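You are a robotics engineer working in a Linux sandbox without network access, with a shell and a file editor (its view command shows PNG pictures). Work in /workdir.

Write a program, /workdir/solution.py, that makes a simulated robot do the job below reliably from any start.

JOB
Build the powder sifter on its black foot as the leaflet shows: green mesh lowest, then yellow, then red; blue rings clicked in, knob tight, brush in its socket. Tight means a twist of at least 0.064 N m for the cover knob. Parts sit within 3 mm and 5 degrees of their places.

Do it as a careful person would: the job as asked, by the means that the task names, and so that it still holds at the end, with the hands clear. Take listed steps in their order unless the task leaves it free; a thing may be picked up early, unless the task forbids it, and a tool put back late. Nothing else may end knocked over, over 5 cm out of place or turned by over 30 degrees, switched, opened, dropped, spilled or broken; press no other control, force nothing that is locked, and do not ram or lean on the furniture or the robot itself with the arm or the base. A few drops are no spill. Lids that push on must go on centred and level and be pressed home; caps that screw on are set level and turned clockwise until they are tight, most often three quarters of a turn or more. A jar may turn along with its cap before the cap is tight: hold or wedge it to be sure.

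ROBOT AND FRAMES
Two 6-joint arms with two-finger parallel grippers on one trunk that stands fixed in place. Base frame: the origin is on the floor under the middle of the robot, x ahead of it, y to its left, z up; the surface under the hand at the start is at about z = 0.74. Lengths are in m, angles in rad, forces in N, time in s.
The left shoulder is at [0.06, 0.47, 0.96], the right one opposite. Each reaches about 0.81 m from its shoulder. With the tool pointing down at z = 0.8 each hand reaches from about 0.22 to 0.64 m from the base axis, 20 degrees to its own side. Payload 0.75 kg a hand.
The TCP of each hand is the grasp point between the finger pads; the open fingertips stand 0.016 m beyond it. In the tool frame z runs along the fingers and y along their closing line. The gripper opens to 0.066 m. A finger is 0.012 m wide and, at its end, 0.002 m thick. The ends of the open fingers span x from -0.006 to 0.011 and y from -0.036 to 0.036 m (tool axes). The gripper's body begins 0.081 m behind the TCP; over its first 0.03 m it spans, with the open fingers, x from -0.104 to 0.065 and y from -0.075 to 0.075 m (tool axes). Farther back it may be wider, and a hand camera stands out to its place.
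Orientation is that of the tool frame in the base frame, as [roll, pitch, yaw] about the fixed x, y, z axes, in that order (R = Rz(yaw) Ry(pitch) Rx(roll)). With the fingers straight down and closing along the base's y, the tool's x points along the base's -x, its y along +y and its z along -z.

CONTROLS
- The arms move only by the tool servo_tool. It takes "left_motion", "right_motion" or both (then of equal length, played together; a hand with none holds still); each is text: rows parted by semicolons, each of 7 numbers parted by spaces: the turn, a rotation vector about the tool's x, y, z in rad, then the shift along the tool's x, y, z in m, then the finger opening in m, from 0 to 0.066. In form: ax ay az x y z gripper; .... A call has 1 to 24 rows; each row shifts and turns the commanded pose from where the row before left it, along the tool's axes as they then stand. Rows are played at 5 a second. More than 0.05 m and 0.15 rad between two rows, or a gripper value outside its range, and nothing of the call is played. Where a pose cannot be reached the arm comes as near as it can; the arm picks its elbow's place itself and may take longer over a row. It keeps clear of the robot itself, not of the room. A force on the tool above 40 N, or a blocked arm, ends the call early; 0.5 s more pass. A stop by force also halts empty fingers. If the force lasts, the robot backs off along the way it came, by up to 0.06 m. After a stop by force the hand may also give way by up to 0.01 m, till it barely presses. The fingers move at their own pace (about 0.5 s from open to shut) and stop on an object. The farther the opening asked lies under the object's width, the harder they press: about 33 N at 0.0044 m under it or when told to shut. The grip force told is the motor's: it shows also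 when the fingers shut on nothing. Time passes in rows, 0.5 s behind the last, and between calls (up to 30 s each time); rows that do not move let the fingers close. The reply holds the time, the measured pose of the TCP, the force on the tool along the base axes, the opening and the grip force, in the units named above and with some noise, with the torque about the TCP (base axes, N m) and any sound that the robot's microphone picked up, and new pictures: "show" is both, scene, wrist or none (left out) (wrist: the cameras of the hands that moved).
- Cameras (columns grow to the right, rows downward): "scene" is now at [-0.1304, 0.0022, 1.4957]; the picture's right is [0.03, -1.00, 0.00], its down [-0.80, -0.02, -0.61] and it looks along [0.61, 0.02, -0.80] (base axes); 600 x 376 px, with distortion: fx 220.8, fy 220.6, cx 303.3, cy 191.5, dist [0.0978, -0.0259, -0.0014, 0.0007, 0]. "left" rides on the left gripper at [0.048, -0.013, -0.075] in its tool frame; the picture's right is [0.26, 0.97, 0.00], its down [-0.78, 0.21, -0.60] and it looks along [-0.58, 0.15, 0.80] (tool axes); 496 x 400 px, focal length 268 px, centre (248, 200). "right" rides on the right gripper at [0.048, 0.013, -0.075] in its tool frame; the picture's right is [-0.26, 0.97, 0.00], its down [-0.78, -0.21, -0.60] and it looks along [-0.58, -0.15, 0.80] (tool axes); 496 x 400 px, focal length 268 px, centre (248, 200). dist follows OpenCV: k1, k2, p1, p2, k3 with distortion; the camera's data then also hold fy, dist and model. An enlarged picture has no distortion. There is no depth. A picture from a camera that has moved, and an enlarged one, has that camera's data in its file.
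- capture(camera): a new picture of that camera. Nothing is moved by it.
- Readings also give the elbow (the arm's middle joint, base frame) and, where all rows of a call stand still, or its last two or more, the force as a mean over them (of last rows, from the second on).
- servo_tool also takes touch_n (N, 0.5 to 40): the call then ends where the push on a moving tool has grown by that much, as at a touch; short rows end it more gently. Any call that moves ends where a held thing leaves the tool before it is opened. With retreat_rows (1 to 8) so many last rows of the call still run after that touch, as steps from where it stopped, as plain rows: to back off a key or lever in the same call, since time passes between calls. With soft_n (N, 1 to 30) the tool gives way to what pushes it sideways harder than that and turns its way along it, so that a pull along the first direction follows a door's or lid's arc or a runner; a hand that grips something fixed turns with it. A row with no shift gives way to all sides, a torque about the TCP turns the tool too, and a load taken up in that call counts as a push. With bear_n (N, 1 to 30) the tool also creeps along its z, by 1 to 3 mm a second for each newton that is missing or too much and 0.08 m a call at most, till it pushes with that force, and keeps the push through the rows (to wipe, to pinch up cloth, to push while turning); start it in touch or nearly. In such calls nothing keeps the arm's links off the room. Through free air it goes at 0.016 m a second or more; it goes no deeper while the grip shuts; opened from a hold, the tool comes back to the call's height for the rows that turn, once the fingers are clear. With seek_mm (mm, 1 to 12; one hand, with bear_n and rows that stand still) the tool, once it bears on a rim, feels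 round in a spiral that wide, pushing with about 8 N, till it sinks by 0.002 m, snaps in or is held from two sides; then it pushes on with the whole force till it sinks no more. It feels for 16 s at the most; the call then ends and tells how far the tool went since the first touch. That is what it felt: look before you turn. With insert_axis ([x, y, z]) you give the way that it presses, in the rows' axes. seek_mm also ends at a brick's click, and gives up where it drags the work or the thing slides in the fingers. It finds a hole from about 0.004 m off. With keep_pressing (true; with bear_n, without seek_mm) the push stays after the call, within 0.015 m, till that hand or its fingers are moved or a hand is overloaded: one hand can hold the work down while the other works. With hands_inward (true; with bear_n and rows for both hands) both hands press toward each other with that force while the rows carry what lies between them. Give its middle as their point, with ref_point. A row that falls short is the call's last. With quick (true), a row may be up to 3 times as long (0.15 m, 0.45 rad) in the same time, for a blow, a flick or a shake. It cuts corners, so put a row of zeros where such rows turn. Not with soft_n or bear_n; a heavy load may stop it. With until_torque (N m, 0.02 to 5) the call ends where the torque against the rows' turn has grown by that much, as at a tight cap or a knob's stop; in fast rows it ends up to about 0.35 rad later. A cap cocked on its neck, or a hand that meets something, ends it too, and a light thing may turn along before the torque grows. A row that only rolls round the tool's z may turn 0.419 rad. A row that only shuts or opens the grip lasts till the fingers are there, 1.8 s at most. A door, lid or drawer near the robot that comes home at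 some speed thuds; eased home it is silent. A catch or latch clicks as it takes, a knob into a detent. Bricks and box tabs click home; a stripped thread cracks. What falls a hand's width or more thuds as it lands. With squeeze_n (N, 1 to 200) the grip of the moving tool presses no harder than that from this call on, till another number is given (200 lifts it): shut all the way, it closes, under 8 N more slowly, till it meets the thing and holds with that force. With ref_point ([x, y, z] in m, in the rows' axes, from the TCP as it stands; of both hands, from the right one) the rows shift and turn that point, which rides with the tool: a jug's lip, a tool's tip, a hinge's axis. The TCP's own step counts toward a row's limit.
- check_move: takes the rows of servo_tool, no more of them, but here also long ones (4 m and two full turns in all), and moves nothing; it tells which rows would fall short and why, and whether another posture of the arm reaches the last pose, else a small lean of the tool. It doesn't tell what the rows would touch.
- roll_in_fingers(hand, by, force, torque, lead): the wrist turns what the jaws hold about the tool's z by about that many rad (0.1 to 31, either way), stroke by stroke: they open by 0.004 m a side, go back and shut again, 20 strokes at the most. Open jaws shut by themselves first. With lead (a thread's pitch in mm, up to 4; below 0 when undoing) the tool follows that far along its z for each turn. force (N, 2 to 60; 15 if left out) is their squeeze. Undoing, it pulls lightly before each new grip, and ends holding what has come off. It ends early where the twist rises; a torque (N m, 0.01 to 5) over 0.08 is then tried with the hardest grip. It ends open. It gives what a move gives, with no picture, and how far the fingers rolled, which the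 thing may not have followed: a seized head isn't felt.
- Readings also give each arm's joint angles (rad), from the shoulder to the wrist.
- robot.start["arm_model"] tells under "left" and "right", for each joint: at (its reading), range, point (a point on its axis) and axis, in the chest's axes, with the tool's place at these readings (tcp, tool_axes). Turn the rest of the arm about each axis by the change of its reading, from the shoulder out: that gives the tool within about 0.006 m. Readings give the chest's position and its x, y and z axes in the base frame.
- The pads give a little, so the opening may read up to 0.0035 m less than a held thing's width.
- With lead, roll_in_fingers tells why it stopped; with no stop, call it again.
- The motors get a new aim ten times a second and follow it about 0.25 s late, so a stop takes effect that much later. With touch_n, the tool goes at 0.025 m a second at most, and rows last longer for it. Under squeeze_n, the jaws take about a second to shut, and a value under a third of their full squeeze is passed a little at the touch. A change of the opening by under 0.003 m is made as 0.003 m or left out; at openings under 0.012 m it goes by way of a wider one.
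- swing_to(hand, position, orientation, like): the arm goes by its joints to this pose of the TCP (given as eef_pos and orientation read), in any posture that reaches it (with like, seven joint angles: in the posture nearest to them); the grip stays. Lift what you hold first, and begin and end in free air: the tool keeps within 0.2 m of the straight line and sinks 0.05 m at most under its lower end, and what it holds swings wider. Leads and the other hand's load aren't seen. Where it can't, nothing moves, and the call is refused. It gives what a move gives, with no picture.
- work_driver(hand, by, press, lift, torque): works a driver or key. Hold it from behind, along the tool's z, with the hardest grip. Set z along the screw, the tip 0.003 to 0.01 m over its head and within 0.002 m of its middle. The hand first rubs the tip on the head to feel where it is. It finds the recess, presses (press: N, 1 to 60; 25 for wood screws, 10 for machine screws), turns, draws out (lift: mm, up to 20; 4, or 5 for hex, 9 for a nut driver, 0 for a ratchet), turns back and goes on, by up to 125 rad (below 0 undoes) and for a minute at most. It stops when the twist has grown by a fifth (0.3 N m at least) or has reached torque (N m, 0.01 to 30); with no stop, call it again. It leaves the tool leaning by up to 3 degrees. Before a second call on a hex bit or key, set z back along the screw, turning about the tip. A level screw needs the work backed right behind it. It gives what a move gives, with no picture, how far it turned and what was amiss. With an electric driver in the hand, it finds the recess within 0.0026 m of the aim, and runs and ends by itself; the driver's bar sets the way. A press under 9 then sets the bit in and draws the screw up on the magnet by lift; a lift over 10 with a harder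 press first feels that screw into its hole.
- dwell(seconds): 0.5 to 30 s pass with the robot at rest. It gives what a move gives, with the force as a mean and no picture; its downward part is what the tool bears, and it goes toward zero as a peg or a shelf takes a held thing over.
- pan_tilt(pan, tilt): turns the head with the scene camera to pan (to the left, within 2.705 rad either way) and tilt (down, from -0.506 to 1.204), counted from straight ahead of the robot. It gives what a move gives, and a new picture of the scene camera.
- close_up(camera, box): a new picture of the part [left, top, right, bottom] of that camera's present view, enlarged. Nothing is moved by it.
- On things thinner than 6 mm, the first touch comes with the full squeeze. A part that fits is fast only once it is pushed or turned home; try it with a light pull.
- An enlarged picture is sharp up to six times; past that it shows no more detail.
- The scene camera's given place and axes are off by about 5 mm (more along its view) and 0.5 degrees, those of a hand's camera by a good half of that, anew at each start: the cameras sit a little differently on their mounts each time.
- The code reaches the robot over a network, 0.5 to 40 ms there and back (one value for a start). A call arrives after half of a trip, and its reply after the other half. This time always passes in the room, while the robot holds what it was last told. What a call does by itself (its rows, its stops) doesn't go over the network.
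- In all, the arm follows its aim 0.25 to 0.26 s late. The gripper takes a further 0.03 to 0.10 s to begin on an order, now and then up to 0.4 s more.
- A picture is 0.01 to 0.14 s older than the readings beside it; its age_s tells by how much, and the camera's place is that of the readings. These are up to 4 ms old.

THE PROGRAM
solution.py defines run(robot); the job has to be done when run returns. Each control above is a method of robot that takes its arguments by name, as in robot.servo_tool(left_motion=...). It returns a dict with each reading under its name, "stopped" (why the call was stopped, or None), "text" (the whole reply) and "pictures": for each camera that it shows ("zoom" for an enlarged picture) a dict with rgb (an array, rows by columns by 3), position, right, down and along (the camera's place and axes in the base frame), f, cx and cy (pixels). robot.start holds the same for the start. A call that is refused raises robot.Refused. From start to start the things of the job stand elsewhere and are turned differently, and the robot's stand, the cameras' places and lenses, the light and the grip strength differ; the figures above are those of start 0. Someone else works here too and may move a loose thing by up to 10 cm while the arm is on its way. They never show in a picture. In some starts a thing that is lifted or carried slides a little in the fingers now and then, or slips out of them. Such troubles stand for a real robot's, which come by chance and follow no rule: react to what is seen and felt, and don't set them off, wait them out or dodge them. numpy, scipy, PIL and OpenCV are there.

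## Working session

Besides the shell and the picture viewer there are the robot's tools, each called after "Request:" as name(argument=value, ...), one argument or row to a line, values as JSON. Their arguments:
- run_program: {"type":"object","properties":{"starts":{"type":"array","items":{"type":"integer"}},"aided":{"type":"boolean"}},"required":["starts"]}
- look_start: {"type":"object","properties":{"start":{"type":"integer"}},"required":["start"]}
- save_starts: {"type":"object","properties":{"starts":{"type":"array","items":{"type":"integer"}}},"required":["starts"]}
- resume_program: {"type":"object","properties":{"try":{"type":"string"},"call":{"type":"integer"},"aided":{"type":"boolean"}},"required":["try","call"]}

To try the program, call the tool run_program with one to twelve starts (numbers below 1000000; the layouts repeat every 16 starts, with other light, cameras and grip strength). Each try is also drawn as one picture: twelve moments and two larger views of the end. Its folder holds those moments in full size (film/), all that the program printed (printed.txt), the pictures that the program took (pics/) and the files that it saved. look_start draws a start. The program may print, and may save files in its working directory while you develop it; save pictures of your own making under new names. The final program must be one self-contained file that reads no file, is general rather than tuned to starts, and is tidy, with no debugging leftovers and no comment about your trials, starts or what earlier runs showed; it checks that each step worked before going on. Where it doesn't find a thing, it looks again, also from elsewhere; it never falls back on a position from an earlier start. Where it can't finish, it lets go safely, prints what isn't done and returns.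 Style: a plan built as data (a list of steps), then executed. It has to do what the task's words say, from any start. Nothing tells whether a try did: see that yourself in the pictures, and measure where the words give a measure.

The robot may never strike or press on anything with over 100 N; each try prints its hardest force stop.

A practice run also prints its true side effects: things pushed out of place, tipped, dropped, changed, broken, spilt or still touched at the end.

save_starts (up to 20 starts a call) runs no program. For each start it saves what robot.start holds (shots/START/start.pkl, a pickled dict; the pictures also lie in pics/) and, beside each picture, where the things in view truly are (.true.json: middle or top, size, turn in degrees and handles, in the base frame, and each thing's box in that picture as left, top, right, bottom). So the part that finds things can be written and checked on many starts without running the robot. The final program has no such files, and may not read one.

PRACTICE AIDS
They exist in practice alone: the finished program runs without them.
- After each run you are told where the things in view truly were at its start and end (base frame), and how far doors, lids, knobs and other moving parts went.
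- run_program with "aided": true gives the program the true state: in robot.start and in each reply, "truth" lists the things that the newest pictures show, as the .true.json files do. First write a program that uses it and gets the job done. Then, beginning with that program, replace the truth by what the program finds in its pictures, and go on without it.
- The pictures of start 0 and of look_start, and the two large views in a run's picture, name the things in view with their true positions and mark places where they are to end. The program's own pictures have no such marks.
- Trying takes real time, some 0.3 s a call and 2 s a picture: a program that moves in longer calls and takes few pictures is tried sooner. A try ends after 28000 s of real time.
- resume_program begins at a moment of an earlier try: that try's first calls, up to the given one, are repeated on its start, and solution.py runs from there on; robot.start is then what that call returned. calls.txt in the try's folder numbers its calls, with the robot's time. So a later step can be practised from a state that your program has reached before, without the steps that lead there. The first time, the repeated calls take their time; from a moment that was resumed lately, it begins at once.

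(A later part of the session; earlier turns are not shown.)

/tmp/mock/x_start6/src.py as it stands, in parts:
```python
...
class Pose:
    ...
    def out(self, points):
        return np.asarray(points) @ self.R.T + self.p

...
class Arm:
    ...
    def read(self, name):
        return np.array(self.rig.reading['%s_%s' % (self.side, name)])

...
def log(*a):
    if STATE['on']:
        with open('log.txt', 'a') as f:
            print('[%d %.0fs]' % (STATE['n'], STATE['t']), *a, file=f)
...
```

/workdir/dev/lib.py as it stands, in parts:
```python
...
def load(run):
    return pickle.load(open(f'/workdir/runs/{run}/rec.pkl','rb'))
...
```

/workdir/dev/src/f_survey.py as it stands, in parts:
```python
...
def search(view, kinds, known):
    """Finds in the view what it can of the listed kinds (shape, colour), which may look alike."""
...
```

Request:
run_program(
  starts=[200,201,202,203,204,205,206,208,209,213,214,215],
  aided=true,
)

```text
start 200: the program ran to its end; ended at 1353 s after 1187 calls; force stops 0; side effects: none; picture: runs/021_start200/film.png
truly, at the start (base frame, m): sifter pan middle [0.65, 0.125, 0.77], turned -90.0 degrees; sifter frame middle [0.407, 0.057, 0.77], turned -27.0 degrees; green fine mesh middle [0.403, -0.126, 0.763], turned 139.0 degrees; lump sweeper middle [0.53, 0.146, 0.759], turned -48.0 degrees; sifter frame middle [0.411, 0.213, 0.77], turned -173.0 degrees; yellow medium mesh middle [0.451, -0.403, 0.763], turned 0.0 degrees; lump sweeper middle [0.532, 0.306, 0.759], turned 26.0 degrees; sifter frame middle [0.515, 0.451, 0.768], turned 13.0 degrees; red coarse mesh middle [0.391, -0.268, 0.763], turned 168.0 degrees; lump sweeper middle [0.532, -0.182, 0.759], turned 38.0 degrees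; sifter cover middle [0.65, 0.253, 0.769], turned -90.0 degrees; sieve brush middle [0.65, 0.381, 0.811], turned -90.0 degrees; blue clamp ring middle [0.65, -0.145, 0.762], turned -90.0 degrees; blue clamp ring middle [0.65, -0.273, 0.762], turned -90.0 degrees; blue clamp ring middle [0.669, -0.434, 0.762], turned -66.0 degrees; cover knob middle [0.564, -0.326, 0.761], turned 56.0 degrees
truly, at the end (base frame, m): sifter pan middle [0.588, -0.011, 0.784], turned -137.0 degrees; sifter frame middle [0.589, -0.01, 0.814], turned -61.0 degrees; sifter frame middle [0.59, -0.01, 0.856], turned -154.0 degrees; sifter frame middle [0.591, -0.01, 0.898], turned 97.0 degrees; sifter cover middle [0.59, -0.01, 0.938], turned 41.0 degrees; sieve brush middle [0.506, -0.009, 0.825], turned -31.0 degrees; blue clamp ring middle [0.591, -0.01, 0.918], turned 166.0 degrees; blue clamp ring middle [0.59, -0.01, 0.876], turned 148.0 degrees; blue clamp ring middle [0.589, -0.01, 0.834], turned -63.0 degrees; cover knob middle [0.59, -0.01, 0.953], turned -53.0 degrees
The sifter is built.

start 201: the program ran to its end; ended at 1245 s after 1007 calls; force stops 0; side effects: none; picture: runs/021_start201/film.png
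truly, at the start (base frame, m): sifter pan middle [0.6, 0.075, 0.77], turned -90.0 degrees; sifter frame middle [0.354, 0.009, 0.77], turned 170.0 degrees; green fine mesh middle [0.38, -0.195, 0.763], turned -90.0 degrees; lump sweeper middle [0.476, 0.136, 0.759], turned 5.0 degrees; sifter frame middle [0.38, 0.203, 0.77], turned -90.0 degrees; yellow medium mesh middle [0.368, -0.501, 0.763], turned 24.0 degrees; lump sweeper middle [0.518, 0.31, 0.759], turned 33.0 degrees; sifter frame middle [0.38, 0.331, 0.77], turned -90.0 degrees; red coarse mesh middle [0.37, -0.343, 0.763], turned 19.0 degrees; lump sweeper middle [0.476, -0.483, 0.759], turned 171.0 degrees; sifter cover middle [0.6, 0.203, 0.769], turned -90.0 degrees; sieve brush middle [0.6, 0.331, 0.811], turned -90.0 degrees; blue clamp ring middle [0.6, -0.195, 0.762], turned -90.0 degrees; blue clamp ring middle [0.6, -0.323, 0.762], turned -90.0 degrees; blue clamp ring middle [0.615, -0.513, 0.761], turned 175.0 degrees; cover knob middle [0.381, -0.11, 0.761], turned -121.0 degrees
truly, at the end (base frame, m): sifter pan middle [0.539, -0.061, 0.784], turned -138.0 degrees; sifter frame middle [0.539, -0.061, 0.814], turned -149.0 degrees; sifter frame middle [0.54, -0.06, 0.898], turned -80.0 degrees; sifter frame middle [0.539, -0.061, 0.856], turned -150.0 degrees; sifter cover middle [0.54, -0.059, 0.938], turned -59.0 degrees; sieve brush middle [0.456, -0.06, 0.825], turned -13.0 degrees; blue clamp ring middle [0.54, -0.06, 0.918], turned -157.0 degrees; blue clamp ring middle [0.539, -0.061, 0.834], turned -13.0 degrees; blue clamp ring middle [0.539, -0.061, 0.876], turned -162.0 degrees; cover knob middle [0.54, -0.059, 0.953], turned -28.0 degrees
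The sifter is built.

start 202: the program ran to its end; ended at 1155 s after 951 calls; force stops 0; side effects: none; picture: runs/021_start202/film.png
truly, at the start (base frame, m): sifter pan middle [0.504, 0.293, 0.77], turned 178.0 degrees; sifter frame middle [0.331, 0.054, 0.77], turned -2.0 degrees; green fine mesh middle [0.368, -0.085, 0.763], turned -70.0 degrees; lump sweeper middle [0.436, 0.154, 0.759], turned -104.0 degrees; sifter frame middle [0.363, 0.284, 0.77], turned 136.0 degrees; yellow medium mesh middle [0.379, -0.418, 0.761], turned 129.0 degrees; lump sweeper middle [0.521, 0.436, 0.759], turned 139.0 degrees; sifter frame middle [0.337, 0.487, 0.766], turned 69.0 degrees; red coarse mesh middle [0.346, -0.211, 0.763], turned 86.0 degrees; lump sweeper middle [0.481, -0.126, 0.759], turned -153.0 degrees; sifter cover middle [0.647, 0.337, 0.769], turned 12.0 degrees; sieve brush middle [0.6, 0.431, 0.811], turned -90.0 degrees; blue clamp ring middle [0.6, -0.095, 0.762], turned -90.0 degrees; blue clamp ring middle [0.6, -0.223, 0.762], turned -90.0 degrees; blue clamp ring middle [0.597, -0.389, 0.762], turned 79.0 degrees; cover knob middle [0.44, -0.239, 0.761], turned 52.0 degrees
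truly, at the end (base frame, m): sifter pan middle [0.539, 0.041, 0.784], turned -83.0 degrees; sifter frame middle [0.539, 0.042, 0.814], turned 25.0 degrees; sifter frame middle [0.539, 0.043, 0.856], turned 156.0 degrees; sifter frame middle [0.538, 0.043, 0.898], turned -34.0 degrees; sifter cover middle [0.538, 0.042, 0.938], turned -62.0 degrees; sieve brush middle [0.455, 0.037, 0.826], turned -10.0 degrees; blue clamp ring middle [0.538, 0.043, 0.918], turned 93.0 degrees; blue clamp ring middle [0.539, 0.042, 0.834], turned -71.0 degrees; blue clamp ring middle [0.539, 0.043, 0.876], turned 105.0 degrees; cover knob middle [0.538, 0.042, 0.953], turned -27.0 degrees
The sifter is built.

start 203: the program ran to its end; ended at 1227 s after 1015 calls; force stops 0; side effects: none; picture: runs/021_start203/film.png
truly, at the start (base frame, m): sifter pan middle [0.364, -0.103, 0.77], turned -71.0 degrees; sifter frame middle [0.38, 0.025, 0.77], turned -90.0 degrees; green fine mesh middle [0.38, -0.245, 0.763], turned -90.0 degrees; lump sweeper middle [0.478, -0.238, 0.759], turned 82.0 degrees; sifter frame middle [0.38, 0.153, 0.77], turned -90.0 degrees; yellow medium mesh middle [0.467, -0.541, 0.763], turned 2.0 degrees; lump sweeper middle [0.497, 0.343, 0.759], turned 114.0 degrees; sifter frame middle [0.347, 0.348, 0.766], turned 40.0 degrees; red coarse mesh middle [0.38, -0.373, 0.763], turned -90.0 degrees; lump sweeper middle [0.342, -0.531, 0.759], turned -106.0 degrees; sifter cover middle [0.509, 0.069, 0.769], turned -67.0 degrees; sieve brush middle [0.6, 0.281, 0.811], turned -90.0 degrees; blue clamp ring middle [0.6, -0.245, 0.762], turned -90.0 degrees; blue clamp ring middle [0.6, -0.373, 0.762], turned -90.0 degrees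; blue clamp ring middle [0.668, -0.531, 0.758], turned 167.0 degrees; cover knob middle [0.434, -0.456, 0.761], turned -26.0 degrees
truly, at the end (base frame, m): sifter pan middle [0.541, -0.111, 0.784], turned -4.0 degrees; sifter frame middle [0.542, -0.11, 0.814], turned 152.0 degrees; sifter frame middle [0.543, -0.11, 0.856], turned 80.0 degrees; sifter frame middle [0.544, -0.111, 0.898], turned 17.0 degrees; sifter cover middle [0.545, -0.11, 0.938], turned 21.0 degrees; sieve brush middle [0.457, -0.11, 0.825], turned -37.0 degrees; blue clamp ring middle [0.542, -0.11, 0.834], turned 155.0 degrees; blue clamp ring middle [0.543, -0.11, 0.876], turned 130.0 degrees; blue clamp ring middle [0.544, -0.111, 0.918], turned -87.0 degrees; cover knob middle [0.545, -0.11, 0.953], turned 1.0 degrees
The sifter is built.

start 204: the program ran to its end; ended at 1152 s after 962 calls; force stops 0; side effects: none; picture: runs/021_start204/film.png
truly, at the start (base frame, m): sifter pan middle [0.6, 0.075, 0.77], turned -90.0 degrees; sifter frame middle [0.335, 0.058, 0.77], turned -7.0 degrees; green fine mesh middle [0.332, -0.091, 0.763], turned 66.0 degrees; lump sweeper middle [0.457, 0.057, 0.759], turned -172.0 degrees; sifter frame middle [0.38, 0.203, 0.77], turned -90.0 degrees; yellow medium mesh middle [0.38, -0.475, 0.763], turned -22.0 degrees; lump sweeper middle [0.547, 0.396, 0.759], turned 75.0 degrees; sifter frame middle [0.38, 0.331, 0.77], turned -90.0 degrees; red coarse mesh middle [0.38, -0.323, 0.763], turned -90.0 degrees; lump sweeper middle [0.443, -0.207, 0.759], turned -49.0 degrees; sifter cover middle [0.639, 0.234, 0.769], turned 59.0 degrees; sieve brush middle [0.6, 0.331, 0.811], turned -90.0 degrees; blue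 clamp ring middle [0.6, -0.195, 0.762], turned -90.0 degrees; blue clamp ring middle [0.6, -0.323, 0.762], turned -90.0 degrees; blue clamp ring middle [0.653, -0.517, 0.757], turned 148.0 degrees; cover knob middle [0.505, -0.425, 0.761], turned -57.0 degrees
truly, at the end (base frame, m): sifter pan middle [0.54, -0.061, 0.784], turned -140.0 degrees; sifter frame middle [0.539, -0.061, 0.814], turned -41.0 degrees; sifter frame middle [0.538, -0.061, 0.856], turned -40.0 degrees; sifter frame middle [0.538, -0.061, 0.898], turned 165.0 degrees; sifter cover middle [0.537, -0.062, 0.938], turned 123.0 degrees; sieve brush middle [0.457, -0.059, 0.825], turned -26.0 degrees; blue clamp ring middle [0.538, -0.061, 0.876], turned -153.0 degrees; blue clamp ring middle [0.539, -0.061, 0.834], turned -58.0 degrees; blue clamp ring middle [0.538, -0.061, 0.918], turned 99.0 degrees; cover knob middle [0.537, -0.062, 0.953], turned 12.0 degrees
The sifter is built.

start 205: the program ran to its end; ended at 1090 s after 984 calls; force stops 0; side effects: none; picture: runs/021_start205/film.png
truly, at the start (base frame, m): sifter pan middle [0.6, 0.125, 0.77], turned -90.0 degrees; sifter frame middle [0.343, 0.051, 0.77], turned 56.0 degrees; green fine mesh middle [0.346, -0.099, 0.763], turned -161.0 degrees; lump sweeper middle [0.498, 0.216, 0.759], turned 0.0 degrees; sifter frame middle [0.38, 0.253, 0.77], turned -90.0 degrees; yellow medium mesh middle [0.387, -0.438, 0.763], turned 71.0 degrees; lump sweeper middle [0.531, 0.377, 0.759], turned -137.0 degrees; sifter frame middle [0.398, 0.453, 0.768], turned -21.0 degrees; red coarse mesh middle [0.329, -0.266, 0.763], turned -22.0 degrees; lump sweeper middle [0.453, -0.236, 0.759], turned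 7.0 degrees; sifter cover middle [0.6, 0.253, 0.769], turned -90.0 degrees; sieve brush middle [0.6, 0.381, 0.811], turned -90.0 degrees; blue clamp ring middle [0.6, -0.145, 0.762], turned -90.0 degrees; blue clamp ring middle [0.6, -0.273, 0.762], turned -90.0 degrees; blue clamp ring middle [0.652, -0.413, 0.762], turned 63.0 degrees; cover knob middle [0.529, -0.389, 0.761], turned -128.0 degrees
truly, at the end (base frame, m): sifter pan middle [0.54, -0.01, 0.784], turned -166.0 degrees; sifter frame middle [0.542, -0.01, 0.856], turned 62.0 degrees; sifter frame middle [0.541, -0.01, 0.814], turned -31.0 degrees; yellow medium mesh middle [0.542, -0.009, 0.873], turned -16.0 degrees; lump sweeper middle [0.55, -0.005, 0.915], turned 41.0 degrees; sifter frame middle [0.543, -0.01, 0.898], turned 136.0 degrees; red coarse mesh middle [0.544, -0.01, 0.915], turned -64.0 degrees; sifter cover middle [0.544, -0.01, 0.938], turned 83.0 degrees; sieve brush middle [0.6, 0.381, 0.811], turned -90.0 degrees; blue clamp ring middle [0.542, -0.01, 0.876], turned -102.0 degrees; blue clamp ring middle [0.541, -0.01, 0.834], turned -78.0 degrees; blue clamp ring middle [0.543, -0.01, 0.918], turned -14.0 degrees; cover knob middle [0.544, -0.01, 0.953], turned -116.0 degrees
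Stopped, as the knob is not seen on the cover. Not done: knob, brush.

start 206: the program ran to its end; ended at 1221 s after 1022 calls; force stops 0; side effects: none; picture: runs/021_start206/film.png
truly, at the start (base frame, m): sifter pan middle [0.6, 0.175, 0.77], turned -90.0 degrees; sifter frame middle [0.38, 0.175, 0.77], turned -90.0 degrees; green fine mesh middle [0.353, 0.04, 0.763], turned 78.0 degrees; lump sweeper middle [0.52, 0.306, 0.759], turned 142.0 degrees; sifter frame middle [0.38, 0.331, 0.77], turned 107.0 degrees; yellow medium mesh middle [0.414, -0.419, 0.761], turned 178.0 degrees; lump sweeper middle [0.515, 0.423, 0.759], turned -88.0 degrees; sifter frame middle [0.35, 0.491, 0.767], turned -91.0 degrees; red coarse mesh middle [0.377, -0.194, 0.763], turned 95.0 degrees; lump sweeper middle [0.483, -0.214, 0.759], turned -20.0 degrees; sifter cover middle [0.658, 0.351, 0.769], turned -177.0 degrees; sieve brush middle [0.6, 0.431, 0.811], turned -90.0 degrees; blue clamp ring middle [0.6, -0.095, 0.762], turned -90.0 degrees; blue clamp ring middle [0.6, -0.223, 0.762], turned -90.0 degrees; blue clamp ring middle [0.664, -0.359, 0.761], turned 114.0 degrees; cover knob middle [0.518, -0.364, 0.761], turned 148.0 degrees
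truly, at the end (base frame, m): sifter pan middle [0.539, 0.04, 0.784], turned -129.0 degrees; sifter frame middle [0.538, 0.04, 0.856], turned -88.0 degrees; sifter frame middle [0.538, 0.04, 0.814], turned 117.0 degrees; sifter frame middle [0.539, 0.041, 0.898], turned 109.0 degrees; sifter cover middle [0.538, 0.04, 0.938], turned 79.0 degrees; sieve brush middle [0.454, 0.039, 0.826], turned -61.0 degrees; blue clamp ring middle [0.539, 0.041, 0.918], turned 100.0 degrees; blue clamp ring middle [0.538, 0.04, 0.876], turned -138.0 degrees; blue clamp ring middle [0.538, 0.04, 0.834], turned 55.0 degrees; cover knob middle [0.538, 0.04, 0.953], turned -113.0 degrees
The sifter is built.

start 208: the program ran to its end; ended at 1224 s after 996 calls; force stops 0; side effects: none; picture: runs/021_start208/film.png
truly, at the start (base frame, m): sifter pan middle [0.55, 0.025, 0.77], turned -90.0 degrees; sifter frame middle [0.33, 0.025, 0.77], turned -90.0 degrees; green fine mesh middle [0.292, -0.212, 0.763], turned 30.0 degrees; lump sweeper middle [0.293, -0.086, 0.759], turned 28.0 degrees; sifter frame middle [0.33, 0.153, 0.77], turned -90.0 degrees; yellow medium mesh middle [0.373, -0.529, 0.763], turned -6.0 degrees; lump sweeper middle [0.451, 0.353, 0.753], turned 150.0 degrees; sifter frame middle [0.33, 0.281, 0.77], turned -90.0 degrees; red coarse mesh middle [0.307, -0.358, 0.763], turned 102.0 degrees; lump sweeper middle [0.44, -0.273, 0.759], turned 133.0 degrees; sifter cover middle [0.55, 0.153, 0.769], turned -90.0 degrees; sieve brush middle [0.55, 0.281, 0.811], turned -90.0 degrees; blue clamp ring middle [0.55, -0.245, 0.762], turned -90.0 degrees; blue clamp ring middle [0.55, -0.373, 0.762], turned -90.0 degrees; blue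 clamp ring middle [0.586, -0.519, 0.762], turned -49.0 degrees; cover knob middle [0.468, -0.418, 0.761], turned -178.0 degrees
truly, at the end (base frame, m): sifter pan middle [0.49, -0.111, 0.784], turned -62.0 degrees; sifter frame middle [0.489, -0.11, 0.814], turned -101.0 degrees; sifter frame middle [0.49, -0.111, 0.856], turned -125.0 degrees; sifter frame middle [0.491, -0.11, 0.898], turned 140.0 degrees; sifter cover middle [0.491, -0.11, 0.938], turned 37.0 degrees; sieve brush middle [0.407, -0.11, 0.825], turned -8.0 degrees; blue clamp ring middle [0.491, -0.11, 0.918], turned -157.0 degrees; blue clamp ring middle [0.489, -0.11, 0.834], turned -43.0 degrees; blue clamp ring middle [0.49, -0.111, 0.876], turned 5.0 degrees; cover knob middle [0.491, -0.11, 0.953], turned 45.0 degrees
The sifter is built.

start 209: the program ran to its end; ended at 1178 s after 963 calls; force stops 0; side effects: none; picture: runs/021_start209/film.png
truly, at the start (base frame, m): sifter pan middle [0.6, 0.125, 0.77], turned -90.0 degrees; sifter frame middle [0.363, 0.079, 0.77], turned 94.0 degrees; green fine mesh middle [0.336, -0.057, 0.763], turned 53.0 degrees; lump sweeper middle [0.491, 0.168, 0.759], turned -102.0 degrees; sifter frame middle [0.333, 0.249, 0.77], turned 8.0 degrees; yellow medium mesh middle [0.436, -0.424, 0.763], turned 28.0 degrees; lump sweeper middle [0.494, 0.409, 0.759], turned -117.0 degrees; sifter frame middle [0.38, 0.381, 0.77], turned -90.0 degrees; red coarse mesh middle [0.345, -0.251, 0.763], turned 87.0 degrees; lump sweeper middle [0.318, -0.362, 0.759], turned 119.0 degrees; sifter cover middle [0.545, 0.29, 0.769], turned -98.0 degrees; sieve brush middle [0.6, 0.381, 0.811], turned -90.0 degrees; blue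 clamp ring middle [0.6, -0.145, 0.762], turned -90.0 degrees; blue clamp ring middle [0.6, -0.273, 0.762], turned -90.0 degrees; blue clamp ring middle [0.609, -0.436, 0.762], turned -109.0 degrees; cover knob middle [0.488, -0.112, 0.761], turned -92.0 degrees
truly, at the end (base frame, m): sifter pan middle [0.54, -0.012, 0.784], turned -132.0 degrees; sifter frame middle [0.54, -0.012, 0.814], turned 108.0 degrees; sifter frame middle [0.539, -0.013, 0.856], turned 79.0 degrees; sifter frame middle [0.539, -0.015, 0.898], turned -116.0 degrees; sifter cover middle [0.54, -0.015, 0.938], turned 18.0 degrees; sieve brush middle [0.456, -0.009, 0.825], turned -13.0 degrees; blue clamp ring middle [0.539, -0.015, 0.918], turned -165.0 degrees; blue clamp ring middle [0.539, -0.013, 0.876], turned -46.0 degrees; blue clamp ring middle [0.54, -0.012, 0.834], turned -53.0 degrees; cover knob middle [0.54, -0.015, 0.953], turned 68.0 degrees
The sifter is built.

start 213: the program ran to its end; ended at 1217 s after 980 calls; force stops 0; side effects: none; picture: runs/021_start213/film.png
truly, at the start (base frame, m): sifter pan middle [0.6, 0.025, 0.77], turned -90.0 degrees; sifter frame middle [0.38, 0.025, 0.77], turned -90.0 degrees; green fine mesh middle [0.38, -0.245, 0.763], turned -90.0 degrees; lump sweeper middle [0.488, 0.173, 0.759], turned -93.0 degrees; sifter frame middle [0.338, 0.19, 0.77], turned -38.0 degrees; yellow medium mesh middle [0.416, -0.542, 0.763], turned 176.0 degrees; lump sweeper middle [0.502, 0.339, 0.76], turned -128.0 degrees; sifter frame middle [0.339, 0.351, 0.766], turned -64.0 degrees; red coarse mesh middle [0.349, -0.388, 0.763], turned 9.0 degrees; lump sweeper middle [0.355, -0.136, 0.759], turned -72.0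 degrees; sifter cover middle [0.609, 0.18, 0.769], turned 13.0 degrees; sieve brush middle [0.6, 0.281, 0.811], turned -90.0 degrees; blue clamp ring middle [0.6, -0.245, 0.762], turned -90.0 degrees; blue clamp ring middle [0.6, -0.373, 0.762], turned -90.0 degrees; blue clamp ring middle [0.663, -0.564, 0.757], turned 40.0 degrees; cover knob middle [0.464, -0.396, 0.761], turned -46.0 degrees
truly, at the end (base frame, m): sifter pan middle [0.54, -0.111, 0.784], turned -67.0 degrees; sifter frame middle [0.539, -0.112, 0.814], turned -75.0 degrees; sifter frame middle [0.54, -0.112, 0.856], turned -79.0 degrees; sifter frame middle [0.54, -0.112, 0.898], turned 172.0 degrees; sifter cover middle [0.541, -0.111, 0.938], turned 134.0 degrees; sieve brush middle [0.456, -0.109, 0.825], turned -36.0 degrees; blue clamp ring middle [0.54, -0.112, 0.918], turned -114.0 degrees; blue clamp ring middle [0.539, -0.112, 0.834], turned -25.0 degrees; blue clamp ring middle [0.54, -0.112, 0.876], turned 73.0 degrees; cover knob middle [0.541, -0.111, 0.953], turned -1.0 degrees
The sifter is built.

start 214: the program ran to its end; ended at 1138 s after 938 calls; force stops 0; side effects: none; picture: runs/021_start214/film.png
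truly, at the start (base frame, m): sifter pan middle [0.55, 0.125, 0.77], turned -90.0 degrees; sifter frame middle [0.303, 0.089, 0.77], turned 139.0 degrees; green fine mesh middle [0.278, -0.106, 0.763], turned -12.0 degrees; lump sweeper middle [0.44, 0.182, 0.759], turned -90.0 degrees; sifter frame middle [0.33, 0.253, 0.77], turned -90.0 degrees; yellow medium mesh middle [0.372, -0.438, 0.763], turned 10.0 degrees; lump sweeper middle [0.467, 0.415, 0.759], turned -177.0 degrees; sifter frame middle [0.339, 0.41, 0.77], turned 127.0 degrees; red coarse mesh middle [0.316, -0.252, 0.763], turned 91.0 degrees; lump sweeper middle [0.392, -0.134, 0.759], turned -32.0 degrees; sifter cover middle [0.558, 0.292, 0.769], turned 8.0 degrees; sieve brush middle [0.55, 0.381, 0.811], turned -90.0 degrees; blue clamp ring middle [0.55, -0.145, 0.762], turned -90.0 degrees; blue clamp ring middle [0.55, -0.273, 0.762], turned -90.0 degrees; blue clamp ring middle [0.526, -0.466, 0.76], turned 6.0 degrees; cover knob middle [0.431, -0.316, 0.761], turned 48.0 degrees
truly, at the end (base frame, m): sifter pan middle [0.49, -0.011, 0.784], turned -140.0 degrees; sifter frame middle [0.489, -0.01, 0.814], turned 12.0 degrees; sifter frame middle [0.489, -0.01, 0.856], turned 168.0 degrees; sifter frame middle [0.489, -0.009, 0.898], turned -125.0 degrees; sifter cover middle [0.49, -0.008, 0.938], turned 102.0 degrees; sieve brush middle [0.406, -0.009, 0.825], turned 6.0 degrees; blue clamp ring middle [0.489, -0.009, 0.918], turned -40.0 degrees; blue clamp ring middle [0.489, -0.01, 0.876], turned 155.0 degrees; blue clamp ring middle [0.489, -0.01, 0.834], turned -34.0 degrees; cover knob middle [0.49, -0.008, 0.953], turned 155.0 degrees
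The sifter is built.

start 215: the program ran to its end; ended at 1217 s after 1024 calls; force stops 0; side effects: none; picture: runs/021_start215/film.png
truly, at the start (base frame, m): sifter pan middle [0.523, 0.144, 0.77], turned -164.0 degrees; sifter frame middle [0.361, 0.086, 0.77], turned 87.0 degrees; green fine mesh middle [0.38, -0.145, 0.763], turned -90.0 degrees; lump sweeper middle [0.516, 0.41, 0.759], turned 89.0 degrees; sifter frame middle [0.332, 0.236, 0.77], turned -7.0 degrees; yellow medium mesh middle [0.388, -0.454, 0.763], turned 71.0 degrees; lump sweeper middle [0.626, 0.442, 0.759], turned -93.0 degrees; sifter frame middle [0.367, 0.428, 0.77], turned -113.0 degrees; red coarse mesh middle [0.33, -0.277, 0.763], turned 26.0 degrees; lump sweeper middle [0.39, -0.022, 0.759], turned -86.0 degrees; sifter cover middle [0.627, 0.287, 0.769], turned 83.0 degrees; sieve brush middle [0.6, 0.381, 0.811], turned -90.0 degrees; blue clamp ring middle [0.6, -0.145, 0.762], turned -90.0 degrees; blue clamp ring middle [0.6, -0.273, 0.762], turned -90.0 degrees; blue clamp ring middle [0.644, -0.464, 0.757], turned -33.0 degrees; cover knob middle [0.512, -0.363, 0.761], turned 26.0 degrees
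truly, at the end (base frame, m): sifter pan middle [0.539, -0.011, 0.784], turned -118.0 degrees; sifter frame middle [0.54, -0.01, 0.814], turned -8.0 degrees; sifter frame middle [0.539, -0.009, 0.856], turned -148.0 degrees; sifter frame middle [0.54, -0.008, 0.898], turned -15.0 degrees; sifter cover middle [0.54, -0.007, 0.938], turned 150.0 degrees; sieve brush middle [0.456, -0.009, 0.825], turned -3.0 degrees; blue clamp ring middle [0.54, -0.008, 0.918], turned -75.0 degrees; blue clamp ring middle [0.539, -0.009, 0.876], turned 63.0 degrees; blue clamp ring middle [0.54, -0.01, 0.834], turned -147.0 degrees; cover knob middle [0.54, -0.007, 0.953], turned 118.0 degrees
The sifter is built.
```

```bash
cd /workdir/runs; for s in 200 201 202 203 204 205 206 208 209 213 214 215; do echo "== $s $(tail -1 021_start$s/log.txt)"; grep -e SETBACK -e REFUSED -e TIGHT -e Traceback -e 'no sight' 021_start$s/log.txt | cut -c1-130 | head -14; done
```

```text
== 200 [1187 1353s] real time 3220
[73 79s] REFUSED swing_to it found no way there; nothing moved
[181 208s] SETBACK the ring did not click
[292 325s] REFUSED swing_to it found no way there; nothing moved
[327 366s] REFUSED swing_to it found no way there; nothing moved
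[329 368s] REFUSED swing_to it found no way there; nothing moved
[420 477s] REFUSED swing_to it found no way there; nothing moved
[565 641s] SETBACK the ring did not click
== 201 [1007 1245s] real time 2832
[256 312s] REFUSED swing_to it found no way there; nothing moved
[258 313s] REFUSED swing_to it found no way there; nothing moved
[382 466s] REFUSED swing_to it found no way there; nothing moved
[429 514s] REFUSED swing_to it found no way there; nothing moved
== 202 [951 1154s] real time 2654
[262 314s] REFUSED swing_to it found no way there; nothing moved
[543 648s] SETBACK the cover is not where it was
[916 1124s]    no sight see_twofold the socket is not seen in its place
[919 1127s]    no sight see_twofold the brush is not seen in the fingers
[923 1131s]    no sight see_twofold the brush is not seen in the fingers
[924 1131s]    no sight see_twofold the brush is not seen in the fingers
[927 1135s]    no sight see_twofold the brush is not seen in the fingers
[928 1135s]    no sight see_twofold the brush is not seen in the fingers
[931 1138s]    no sight see_twofold the brush is not seen in the fingers
[932 1138s]    no sight see_twofold the brush is not seen in the fingers
[935 1140s]    no sight see_twofold the brush is not seen in the fingers
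[936 1140s]    no sight see_twofold the brush is not seen in the fingers
[939 1141s]    no sight see_twofold the brush is not seen in the fingers
[940 1141s]    no sight see_twofold the brush is not seen in the fingers
== 203 [1015 1226s] real time 2833
[457 535s] SETBACK the mesh is not where it was
[502 581s]    TIGHT route right clear 8 wanted 23
[502 581s]    TIGHT route right clear 8 wanted 23
[506 585s]    TIGHT route right clear 22 wanted 25
[989 1201s]    no sight see_twofold the socket is not seen in its place
[1007 1216s]    no sight see_twofold the brush is not seen in the fingers
[1008 1216s]    no sight see_twofold the brush is not seen in the fingers
== 204 [962 1152s] real time 2697
[238 265s] REFUSED swing_to it found no way there; nothing moved
[383 443s]    no sight see_twofold the sweeper is not seen in the fingers
[384 443s]    no sight see_twofold the sweeper is not seen in the fingers
[413 474s] REFUSED swing_to it found no way there; nothing moved
[477 552s]    TIGHT route right clear 23 wanted 23
[477 552s]    TIGHT route right clear 23 wanted 23
[927 1116s] REFUSED swing_to it found no way there; nothing moved
[937 1126s]    no sight see_twofold the socket is out of sight
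== 205 [984 1090s] real time 2537
[357 400s]    no sight see_twofold the sweeper is not seen in the fingers
[361 401s]    no sight see_twofold the sweeper is not seen in the fingers
[362 401s]    no sight see_twofold the sweeper is not seen in the fingers
[415 462s] REFUSED swing_to it found no way there; nothing moved
[416 462s] REFUSED swing_to it found no way there; nothing moved
[855 987s] SETBACK the right arm was stopped at the knob
[875 1004s] SETBACK the knob is not seen on the cover
[893 1018s] SETBACK the knob is not seen on the cover
[911 1032s] SETBACK the knob is not seen on the cover
[929 1046s] SETBACK the knob is not seen on the cover
[947 1060s] SETBACK the knob is not seen on the cover
[965 1074s] SETBACK the knob is not seen on the cover
[983 1088s] SETBACK the knob is not seen on the cover
== 206 [1022 1221s] real time 2909
[105 115s] SETBACK the mesh is not where it was
[171 188s]    TIGHT route right clear 4 wanted 7
[172 190s]    TIGHT route right clear 4 wanted 8
[243 277s]    no sight see_twofold the sweeper is not seen in the fingers
[244 277s]    no sight see_twofold the sweeper is not seen in the fingers
[247 278s]    no sight see_twofold the sweeper is not seen in the fingers
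[303 346s] REFUSED swing_to it found no way there; nothing moved
[410 475s]    no sight see_twofold the sweeper is not seen in the fingers
[411 475s]    no sight see_twofold the sweeper is not seen in the fingers
[414 477s]    no sight see_twofold the sweeper is not seen in the fingers
[415 477s]    no sight see_twofold the sweeper is not seen in the fingers
[418 478s]    no sight see_twofold the sweeper is not seen in the fingers
[419 478s]    no sight see_twofold the sweeper is not seen in the fingers
[422 479s]    no sight see_twofold the sweeper is not seen in the fingers
== 208 [996 1224s] real time 2686
[306 362s]    TIGHT route right clear -8 wanted 12
[306 362s]    TIGHT route right clear -8 wanted 12
[325 389s]    TIGHT route right clear 7 wanted 21
[325 389s]    TIGHT route right clear 7 wanted 21
[363 434s] SETBACK the ring did not click
[449 532s] REFUSED swing_to it found no way there; nothing moved
[971 1196s]    no sight see_twofold the socket is not seen in its place
== 209 [963 1178s] real time 2812
[229 263s] REFUSED swing_to it found no way there; nothing moved
[508 598s]    no sight see_twofold the sweeper is not seen in the fingers
[512 600s]    no sight see_twofold the sweeper is not seen in the fingers
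== 213 [980 1217s] real time 2692
[296 345s]    TIGHT route right clear 18 wanted 18
[296 345s]    TIGHT route right clear 18 wanted 18
[961 1196s]    no sight see_twofold the socket is not seen in its place
== 214 [938 1138s] real time 2692
[514 605s]    TIGHT route left clear 20 wanted 20
[514 605s]    TIGHT route left clear 20 wanted 20
[905 1099s]    TIGHT route left clear 9 wanted 25
[906 1101s]    TIGHT route left clear 9 wanted 25
== 215 [1024 1217s] real time 2960
[541 628s]    no sight see_twofold the sweeper is not seen in the fingers
[542 628s]    no sight see_from_aside the sweeper is not seen
[542 628s] SETBACK the sweeper is not seen in the fingers
[549 633s]    no sight see_twofold the sweeper is not seen in the fingers
[550 633s]    no sight see_from_aside the sweeper is not seen
[550 633s] SETBACK the sweeper is not seen in the fingers
[996 1188s]    no sight see_twofold the socket is not seen in its place
```

```bash
cd /workdir/dev; cat t22.py t23.py; grep -h TEXT ../runs/021_*/log.txt | cut -d' ' -f6- | cut -c1-100 | sed 's/[0-9.]\+/N/g' | sort | uniq -c | sort -rn | head
```

```text
import sys,pickle,numpy as np,re
np.set_printoptions(precision=1,suppress=True,linewidth=220)
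run=sys.argv[1]
R=pickle.load(open(f'/workdir/runs/{run}/rec.pkl','rb'))
steps={}
for l in open(f'/workdir/runs/{run}/log.txt'):
    m=re.match(r'\[(\d+) .*?\] +(STEP.*|SETBACK.*|press \d+|gap|SEATED|STROKE \d+|stroke|width)',l)
    if m: steps.setdefault(int(m.group(1)),[]).append(m.group(2))
foot=None; last={}; ev=[]
for n,(name,k,r) in enumerate(R['calls']):
    pass
prev=0
for v in R['views']:
    T=v['truth']
    if not T: continue
    for c in range(prev,v['call']): 
        ev+=steps.get(c,[])
    prev=v['call']
    for o in T:
        if 'foot' in o['name'] and foot is None: foot=np.array(o['centre'])
    if foot is None: continue
    F=np.array([float(x) for x in sys.argv[2].split(',')])
    ch=[]
    for o in T:
        c=np.array(o['centre'])
        if np.hypot(*(c[:2]-F))<0.012 and not any(w in o['name'] for w in ('sweep','foot','mesh','board','ring')):
            d=(c[:2]-F)*1e3
            key=o['name']
            if key not in last or abs(last[key]-np.append(d,c[2]*1e3)).max()>0.9:
                last[key]=np.append(d,c[2]*1e3); ch.append('%s %s'%(key[-14:],last[key]))
    if ch:
        print(v['call'],'/'.join(ev[-4:]),'::',' | '.join(ch)); ev=[]
print(foot)
import sys,re,numpy as np,pickle
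np.set_printoptions(precision=1,suppress=True,linewidth=220)
for run in sys.argv[1:]:
    R=pickle.load(open(f'/workdir/runs/{run}/rec.pkl','rb'))
    L=open(f'/workdir/runs/{run}/log.txt').read().split('\n')
    print('==',run,[l for l in L if 'VARIANT' in l or '] stroke' in l])
    rows=[];last=None;c0=None
    for l in L:
        m=re.search(r'fit#(\d+) v(\d+) knob',l)
        if m: last=R['fits'][int(m.group(1))]
        if 'VARIANT' in l or 'STROKE' in l:
            T=R['views'][last['view']]['truth']
            k=[o for o in T if 'knob' in o['name']]
            if not k: continue
            t=np.array(k[0]['centre'][:2])*1e3; s=last['pose'][0][:2]*1e3
            if c0 is None: c0=(t,s)
            h=re.search(r'height (\S+) twist (\S+)',l)
            rows.append('%s/%s%s'%(t-c0[0],s-c0[1],' %s %s'%h.groups() if h else ''))
    print(' '.join(rows[:5]),'...\n',' '.join(rows[5::4]),'\n',' '.join(rows[-5:]))
     36 TEXT servo_tool ['heard: snap']
     14 TEXT servo_tool ["stopped in row N (left hand): the force on the tool changed by as much as was aske
      1 TEXT servo_tool ['stopped in row N (right hand): the held thing left the tool; the commanded pose is
```

```bash
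cd /workdir/runs; for s in 200 201 202 203 204 205 206 208 209 213 214 215; do echo "== $s $(grep -e '] stroke' 021_start$s/log.txt | head -1)"; grep -e 'OFFSET' 021_start$s/log.txt | head -3| cut -d']' -f2- | cut -c1-60 | tr '\n' ' '; echo; grep -e STROKE 021_start$s/log.txt | awk '{printf "%s:%s/%s ", $6,$8,$10}' | rev | cut -c1-200 | rev; echo; grep STROKE 021_start$s/log.txt | tail -1 | cut -d' ' -f4,11-; done
```

```text
== 200 [765 875s] stroke right 9 lean 48
    OFFSET left [-1.9131 -2.9062 -1.2218] 0.6084063602002383     OFFSET right [-1.4483 -1.3699 -1.2661] 0.626546997024658  OFFSET [-2.8035 -2.151  -0.    ] 

46 drift [ 0.113   0.0291 -0.    ] trim [-4.      3.6375  0.    ]
== 201 [705 844s] stroke right 15 lean 39
    OFFSET left [-1.2869  2.9707 -1.1162] 0.6906879626440594     OFFSET right [-1.4243  4.2261 -1.1173] 0.637538357196483  OFFSET [-2.1008  3.716  -0.    ] 

26 drift [ 0.4142  0.9434 -0.    ] trim [ 4.     -1.7019  0.    ]
== 202 [642 754s] stroke left 15 lean 42
    OFFSET left [-3.5748 -0.5306 -1.1688] 0.5745155630521526     OFFSET right [-2.496   0.8054 -1.1172] 0.630160168810470  OFFSET [-3.7152 -0.2697 -0.    ] 

26 drift [-1.0023  0.5287 -0.    ] trim [3.8896 4.     0.    ]
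== 203 [710 818s] stroke right 17 lean 30
    OFFSET left [ 0.3156 -0.399  -0.1342] 0.5229987852642545     OFFSET right [ 2.0393 -1.1    -1.2943] 0.692249708135878  OFFSET [ 1.3759 -1.3451 -0.    ] 

26 drift [ 5.5424 -0.0582 -0.    ] trim [-4.     2.406  0.   ]
== 204 [665 772s] stroke right 15 lean 39
    OFFSET left [ 0.5438  0.4146 -1.1547] 0.68522434267428 [     OFFSET right [ 1.4973  2.0943 -1.0487] 0.631871879249199  OFFSET [-0.0676  0.958  -0.    ] 

25 drift [-0.8931  0.6366 -0.    ] trim [ 2.7624 -0.3041  0.    ]
== 205 [602 667s] stroke right 13 lean 48
    OFFSET left [-2.5235 -3.4754 -1.0504] 0.6481298829278179     OFFSET right [-2.3194 -2.2353 -1.1596] 0.677023086281542  OFFSET [-3.1236 -2.9013 -0.    ] 

27 drift [-0.5772  0.6467 -0.    ] trim [4.     3.8007 0.    ]
== 206 [682 780s] stroke left 15 lean 39
    OFFSET left [-2.7036  3.7485 -1.2082] 0.5498245361662307     OFFSET right [ 0.6675  3.8706 -0.837 ] 0.510652928688058  OFFSET [-0.9179  2.5677 -0.    ] 

30 drift [-5.5441  0.0927 -0.    ] trim [4.     0.2752 0.    ]
== 208 [713 848s] stroke right 17 lean 30
    OFFSET left [ 4.4083 -2.5729 -0.7831] 0.7140422895314388     OFFSET right [ 6.2678  0.0232 -0.8719] 0.667651113968776  OFFSET [ 3.6585 -1.7048 -0.    ] 

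22 drift [-0.1128 -0.254  -0.    ] trim [-4.      1.1605  0.    ]
== 209 [610 699s] stroke right 13 lean 48
    OFFSET left [-4.7287 -0.0808 -1.1519] 0.5700683956512235     OFFSET right [-3.1413  1.3697 -1.0057] 0.589787931270863  OFFSET [-4.8137  0.2029 -0.    ] 

35 drift [-0.38   -6.8944 -0.    ] trim [-3.4968  4.      0.    ]
== 213 [707 853s] stroke right 17 lean 30
    OFFSET left [ 1.1205 -0.4299 -1.5434] 0.7143363084831997     OFFSET right [-0.4404 -1.3419 -1.2229] 0.59846468724596   OFFSET [ 1.0647 -0.4526 -0.    ] 

22 drift [ 0.8553 -0.5194 -0.    ] trim [-2.8733 -2.4743  0.    ]
== 214 [627 722s] stroke right 15 lean 39
    OFFSET left [ 0.895   2.6118 -0.9939] 0.5982160844049346     OFFSET right [ 1.1894  4.2262 -1.3068] 0.650813000265352  OFFSET [ 0.0482  3.1911 -0.    ] 

28 drift [ 0.4283  1.0666 -0.    ] trim [-0.0468 -1.5563  0.    ]
== 215 [680 778s] stroke right 13 lean 45
    OFFSET left [-3.3914 -2.0166 -1.0258] 0.6340916515656386     OFFSET right [-1.3564 -2.3866 -1.2608] 0.582947862446188  OFFSET [-1.92   -2.8514 -0.    ] 

33 drift [ 1.3318  3.8462 -0.    ] trim [4.     2.1488 0.    ]bash: rev: command not found
bash: rev: command not found
bash: rev: command not found
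bash: rev: command not found
bash: rev: command not found
bash: rev: command not found
bash: rev: command not found
bash: rev: command not found
bash: rev: command not found
bash: rev: command not found
bash: rev: command not found
bash: rev: command not found
bash: rev: command not found
bash: rev: command not found
bash: rev: command not found
bash: rev: command not found
bash: rev: command not found
bash: rev: command not found
bash: rev: command not found
bash: rev: command not found
bash: rev: command not found
bash: rev: command not found
bash: rev: command not found
bash: rev: command not found
```

```bash
cd /workdir/dev; cat > t29.py <<'E'
import sys,re,numpy as np,pickle
np.set_printoptions(precision=1,suppress=True,linewidth=220)
XY = {0: (.55, -.11), 5: (.6, -.11), 11: (.6, -.11), 6: (.55, -.01), 8: (.65, -.01), 9: (.6, -.06), 12: (.6, -.06), 10: (.6, .04), 14: (.6, .04)}
def footof(run):
    X,Y=XY.get(int(run.split('start')[1])%16,(.6,-.01)); return np.array([X-0.06,Y])
def at(R,view,name,F):
    for v in R['views'][view::-1][:3]:
        k=[np.array(o['centre']) for o in v['truth'] or [] if name in o['name'] and np.hypot(*(np.array(o['centre'][:2])-F))<0.02]
        if k: return (max(k,key=lambda c:c[2])[:2]-F)*1e3
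    return np.full(2,np.nan)
if __name__=='__main__':
  for run in sys.argv[1:]:
    R=pickle.load(open(f'/workdir/runs/{run}/rec.pkl','rb')); F=footof(run)
    L=open(f'/workdir/runs/{run}/log.txt').read().split('\n'); view=0; out=[]; n=0
    for l in L:
        m=re.search(r'fit#(\d+) v(\d+) ',l)
        if m: view=int(m.group(2))
        if '] OFFSET' in l: print('==',run,'OFFSET',l.split('OFFSET')[1][:18],'true knob',at(R,view,'knob',F),'pan',at(R,view,'pan',F))
        if 'STROKE' in l:
            h=re.search(r'push (\d+) height (\S+) twist (\S+) drift \[ *(\S+) +(\S+).*trim \[ *(\S+) +(\S+)',l).groups()
            out.append('%s h%s t%s d(%.1f %.1f) tr(%.1f %.1f) T%s'%(*h[:3],*map(float,h[3:]),at(R,view,'knob',F)))
    for o in out[0:1]+out[2:-4:4]+out[-4:]: print('    ',o)
E
python - <<'E'
import pickle
R=pickle.load(open('/workdir/runs/021_start203/rec.pkl','rb'))
T=R['views'][-1]['truth']; print([o['name'] for o in T]); print(T[0]); print([o for o in T if 'foot' in o['name'] or 'stand' in o['name']])
E
python t29.py 021_start203 021_start209 021_start206 021_start215 021_start200
```

```text
['sifter pan', 'sifter frame', 'lump sweeper', 'sifter frame', 'yellow medium mesh', 'lump sweeper', 'sifter frame', 'red coarse mesh', 'sifter cover', 'sieve brush', 'blue clamp ring', 'blue clamp ring', 'blue clamp ring', 'cover knob', 'sifter parts board', 'sifter foot']
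{'name': 'sifter pan', 'centre': [0.541, -0.111, 0.784], 'size': [0.1, 0.1, 0.036], 'yaw': -4.0, 'tilt': 0, 'foot_top_z': [0.766, 0.802]}
[{'name': 'sifter foot', 'centre': [0.521, -0.11, 0.772], 'size': [0.162, 0.124, 0.04], 'yaw': 180.0, 'tilt': 0, 'foot_top_z': [0.752, 0.792]}]
== 021_start203 OFFSET  [ 1.3759 -1.3451  true knob [ 2. -2.] pan [ 0. -1.]
     6 h5.63 t0.120 d(1.0 -1.6) tr(0.0 0.0) T[ 1. -2.]
     6 h5.09 t0.171 d(0.8 -1.2) tr(-1.0 1.0) T[ 1. -2.]
     6 h3.88 t0.114 d(1.2 -0.1) tr(-2.7 2.2) T[1. 0.]
     6 h2.65 t0.103 d(0.8 0.3) tr(-4.0 2.7) T[1. 0.]
     6 h1.35 t0.122 d(3.4 0.5) tr(-4.0 2.1) T[3. 0.]
     14 h0.15 t0.102 d(3.8 -0.4) tr(-4.0 2.0) T[ 4. -1.]
     14 h0.17 t0.272 d(3.6 -0.3) tr(-4.0 2.0) T[ 4. -1.]
     14 h0.10 t0.281 d(2.3 -2.6) tr(-4.0 2.1) T[ 2. -3.]
     14 h0.06 t0.280 d(2.5 1.8) tr(-4.0 3.0) T[2. 2.]
     14 h0.06 t0.304 d(5.5 -0.1) tr(-4.0 2.4) T[5. 0.]
== 021_start209 OFFSET  [-4.8137  0.2029  true knob [-5.  1.] pan [-1.  0.]
     6 h5.86 t0.200 d(-4.9 -0.2) tr(0.0 0.0) T[-4.  0.]
     6 h5.36 t0.119 d(-3.2 0.1) tr(2.8 0.5) T[-2.  1.]
     6 h4.57 t0.128 d(0.3 1.2) tr(3.9 -0.6) T[1. 2.]
     6 h3.64 t0.200 d(0.4 -0.8) tr(3.9 -1.0) T[1. 0.]
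     6 h2.80 t0.229 d(1.2 -0.6) tr(3.1 0.2) T[2. 0.]
     6 h1.88 t0.138 d(0.7 -1.5) tr(0.7 1.5) T[ 2. -1.]
     6 h1.15 t0.159 d(2.3 -0.8) tr(-1.4 3.1) T[3. 0.]
     14 h0.22 t0.151 d(1.2 -2.4) tr(-3.0 4.0) T[ 1. -1.]
     14 h0.13 t0.216 d(-0.7 -6.9) tr(-3.6 4.0) T[-1. -5.]
     14 h0.13 t0.285 d(0.1 -5.0) tr(-3.3 4.0) T[ 0. -3.]
     14 h0.15 t0.237 d(0.6 -5.5) tr(-3.4 4.0) T[ 0. -4.]
     14 h0.22 t0.297 d(-0.2 -4.5) tr(-3.6 4.0) T[ 0. -3.]
     14 h0.12 t0.258 d(-0.4 -6.9) tr(-3.5 4.0) T[ 0. -5.]
== 021_start206 OFFSET  [-0.9179  2.5677  true knob [-1.  3.] pan [0. 1.]
     6 h5.59 t0.118 d(-0.9 1.4) tr(0.0 0.0) T[-1.  2.]
     6 h5.17 t0.040 d(-1.0 2.7) tr(1.0 -1.2) T[-1.  3.]
     6 h4.06 t0.087 d(-0.6 -0.3) tr(2.1 -2.7) T[-1.  0.]
     6 h2.91 t0.064 d(-1.2 -1.0) tr(2.8 -3.2) T[-1. -1.]
     6 h1.86 t0.066 d(-2.0 -0.9) tr(4.0 -2.5) T[-2.  0.]
     6 h0.81 t0.123 d(-2.8 -0.5) tr(4.0 -2.4) T[-3.  0.]
     14 h0.00 t0.273 d(-3.5 -2.0) tr(4.0 -2.1) T[-4. -1.]
     14 h-0.02 t0.262 d(-4.4 0.7) tr(4.0 -0.2) T[-5.  1.]
     14 h-0.07 t0.244 d(-5.1 -1.2) tr(4.0 -0.5) T[-5. -1.]
     14 h-0.01 t0.283 d(-3.7 -1.0) tr(4.0 -0.1) T[-5.  0.]
     14 h-0.06 t0.339 d(-5.5 0.1) tr(4.0 0.3) T[-6.  1.]
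== 021_start215 OFFSET  [-1.92   -2.8514  true knob [-2. -3.] pan [-1. -1.]
     6 h5.89 t0.112 d(-0.9 -2.8) tr(0.0 0.0) T[-2. -3.]
     6 h5.38 t0.142 d(-1.2 -1.8) tr(0.8 2.2) T[-2. -2.]
     6 h4.49 t0.085 d(0.8 1.0) tr(1.2 3.2) T[0. 1.]
     6 h3.62 t0.128 d(-1.2 0.2) tr(-0.4 2.1) T[-2.  0.]
     6 h2.65 t0.086 d(-0.3 0.0) tr(0.4 1.8) T[0. 0.]
     6 h1.73 t0.110 d(-0.3 0.8) tr(0.6 1.4) T[-1.  1.]
     6 h0.75 t0.103 d(-1.9 -0.9) tr(1.2 1.7) T[-3. -1.]
     14 h0.14 t0.280 d(-1.7 -1.2) tr(2.2 1.6) T[-3. -1.]
     14 h0.14 t0.241 d(-2.1 0.6) tr(3.3 2.3) T[-3.  0.]
     14 h0.12 t0.240 d(-2.6 -2.4) tr(4.0 2.1) T[-4. -2.]
     14 h0.15 t0.252 d(-0.9 2.1) tr(4.0 2.9) T[-2.  2.]
     14 h0.15 t0.256 d(1.3 3.8) tr(4.0 2.1) T[0. 3.]
== 021_start200 OFFSET  [-2.8035 -2.151   true knob [-2. -2.] pan [-1.  1.]
     6 h6.06 t0.130 d(-2.5 -2.2) tr(0.0 0.0) T[-2. -3.]
     6 h5.75 t0.094 d(-0.1 -1.8) tr(1.1 1.3) T[ 1. -2.]
     6 h5.18 t0.100 d(1.2 0.8) tr(0.6 2.0) T[2. 1.]
     6 h4.60 t0.147 d(2.0 0.3) tr(-0.1 1.0) T[2. 1.]
     6 h3.99 t0.099 d(0.4 -0.4) tr(-0.8 1.0) T[ 1. -1.]
     6 h3.41 t0.105 d(0.5 0.9) tr(-1.4 1.6) T[1. 1.]
     6 h2.83 t0.162 d(0.9 -0.6) tr(-2.0 1.9) T[ 1. -1.]
     6 h2.28 t0.185 d(0.5 -1.4) tr(-3.2 3.3) T[ 1. -1.]
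     6 h1.72 t0.106 d(1.5 -0.4) tr(-3.5 3.8) T[2. 0.]
     6 h1.13 t0.104 d(1.4 -1.2) tr(-4.0 4.0) T[ 2. -1.]
     6 h0.57 t0.117 d(1.1 -0.4) tr(-4.0 4.0) T[1. 0.]
     14 h0.18 t0.288 d(0.0 -0.0) tr(-4.0 4.0) T[-0.  1.]
     14 h0.21 t0.294 d(1.7 1.4) tr(-4.0 4.0) T[2. 2.]
     14 h0.23 t0.297 d(1.3 -0.3) tr(-4.0 3.5) T[1. 0.]
     14 h0.16 t0.317 d(0.1 0.0) tr(-4.0 3.6) T[-0.  0.]
```

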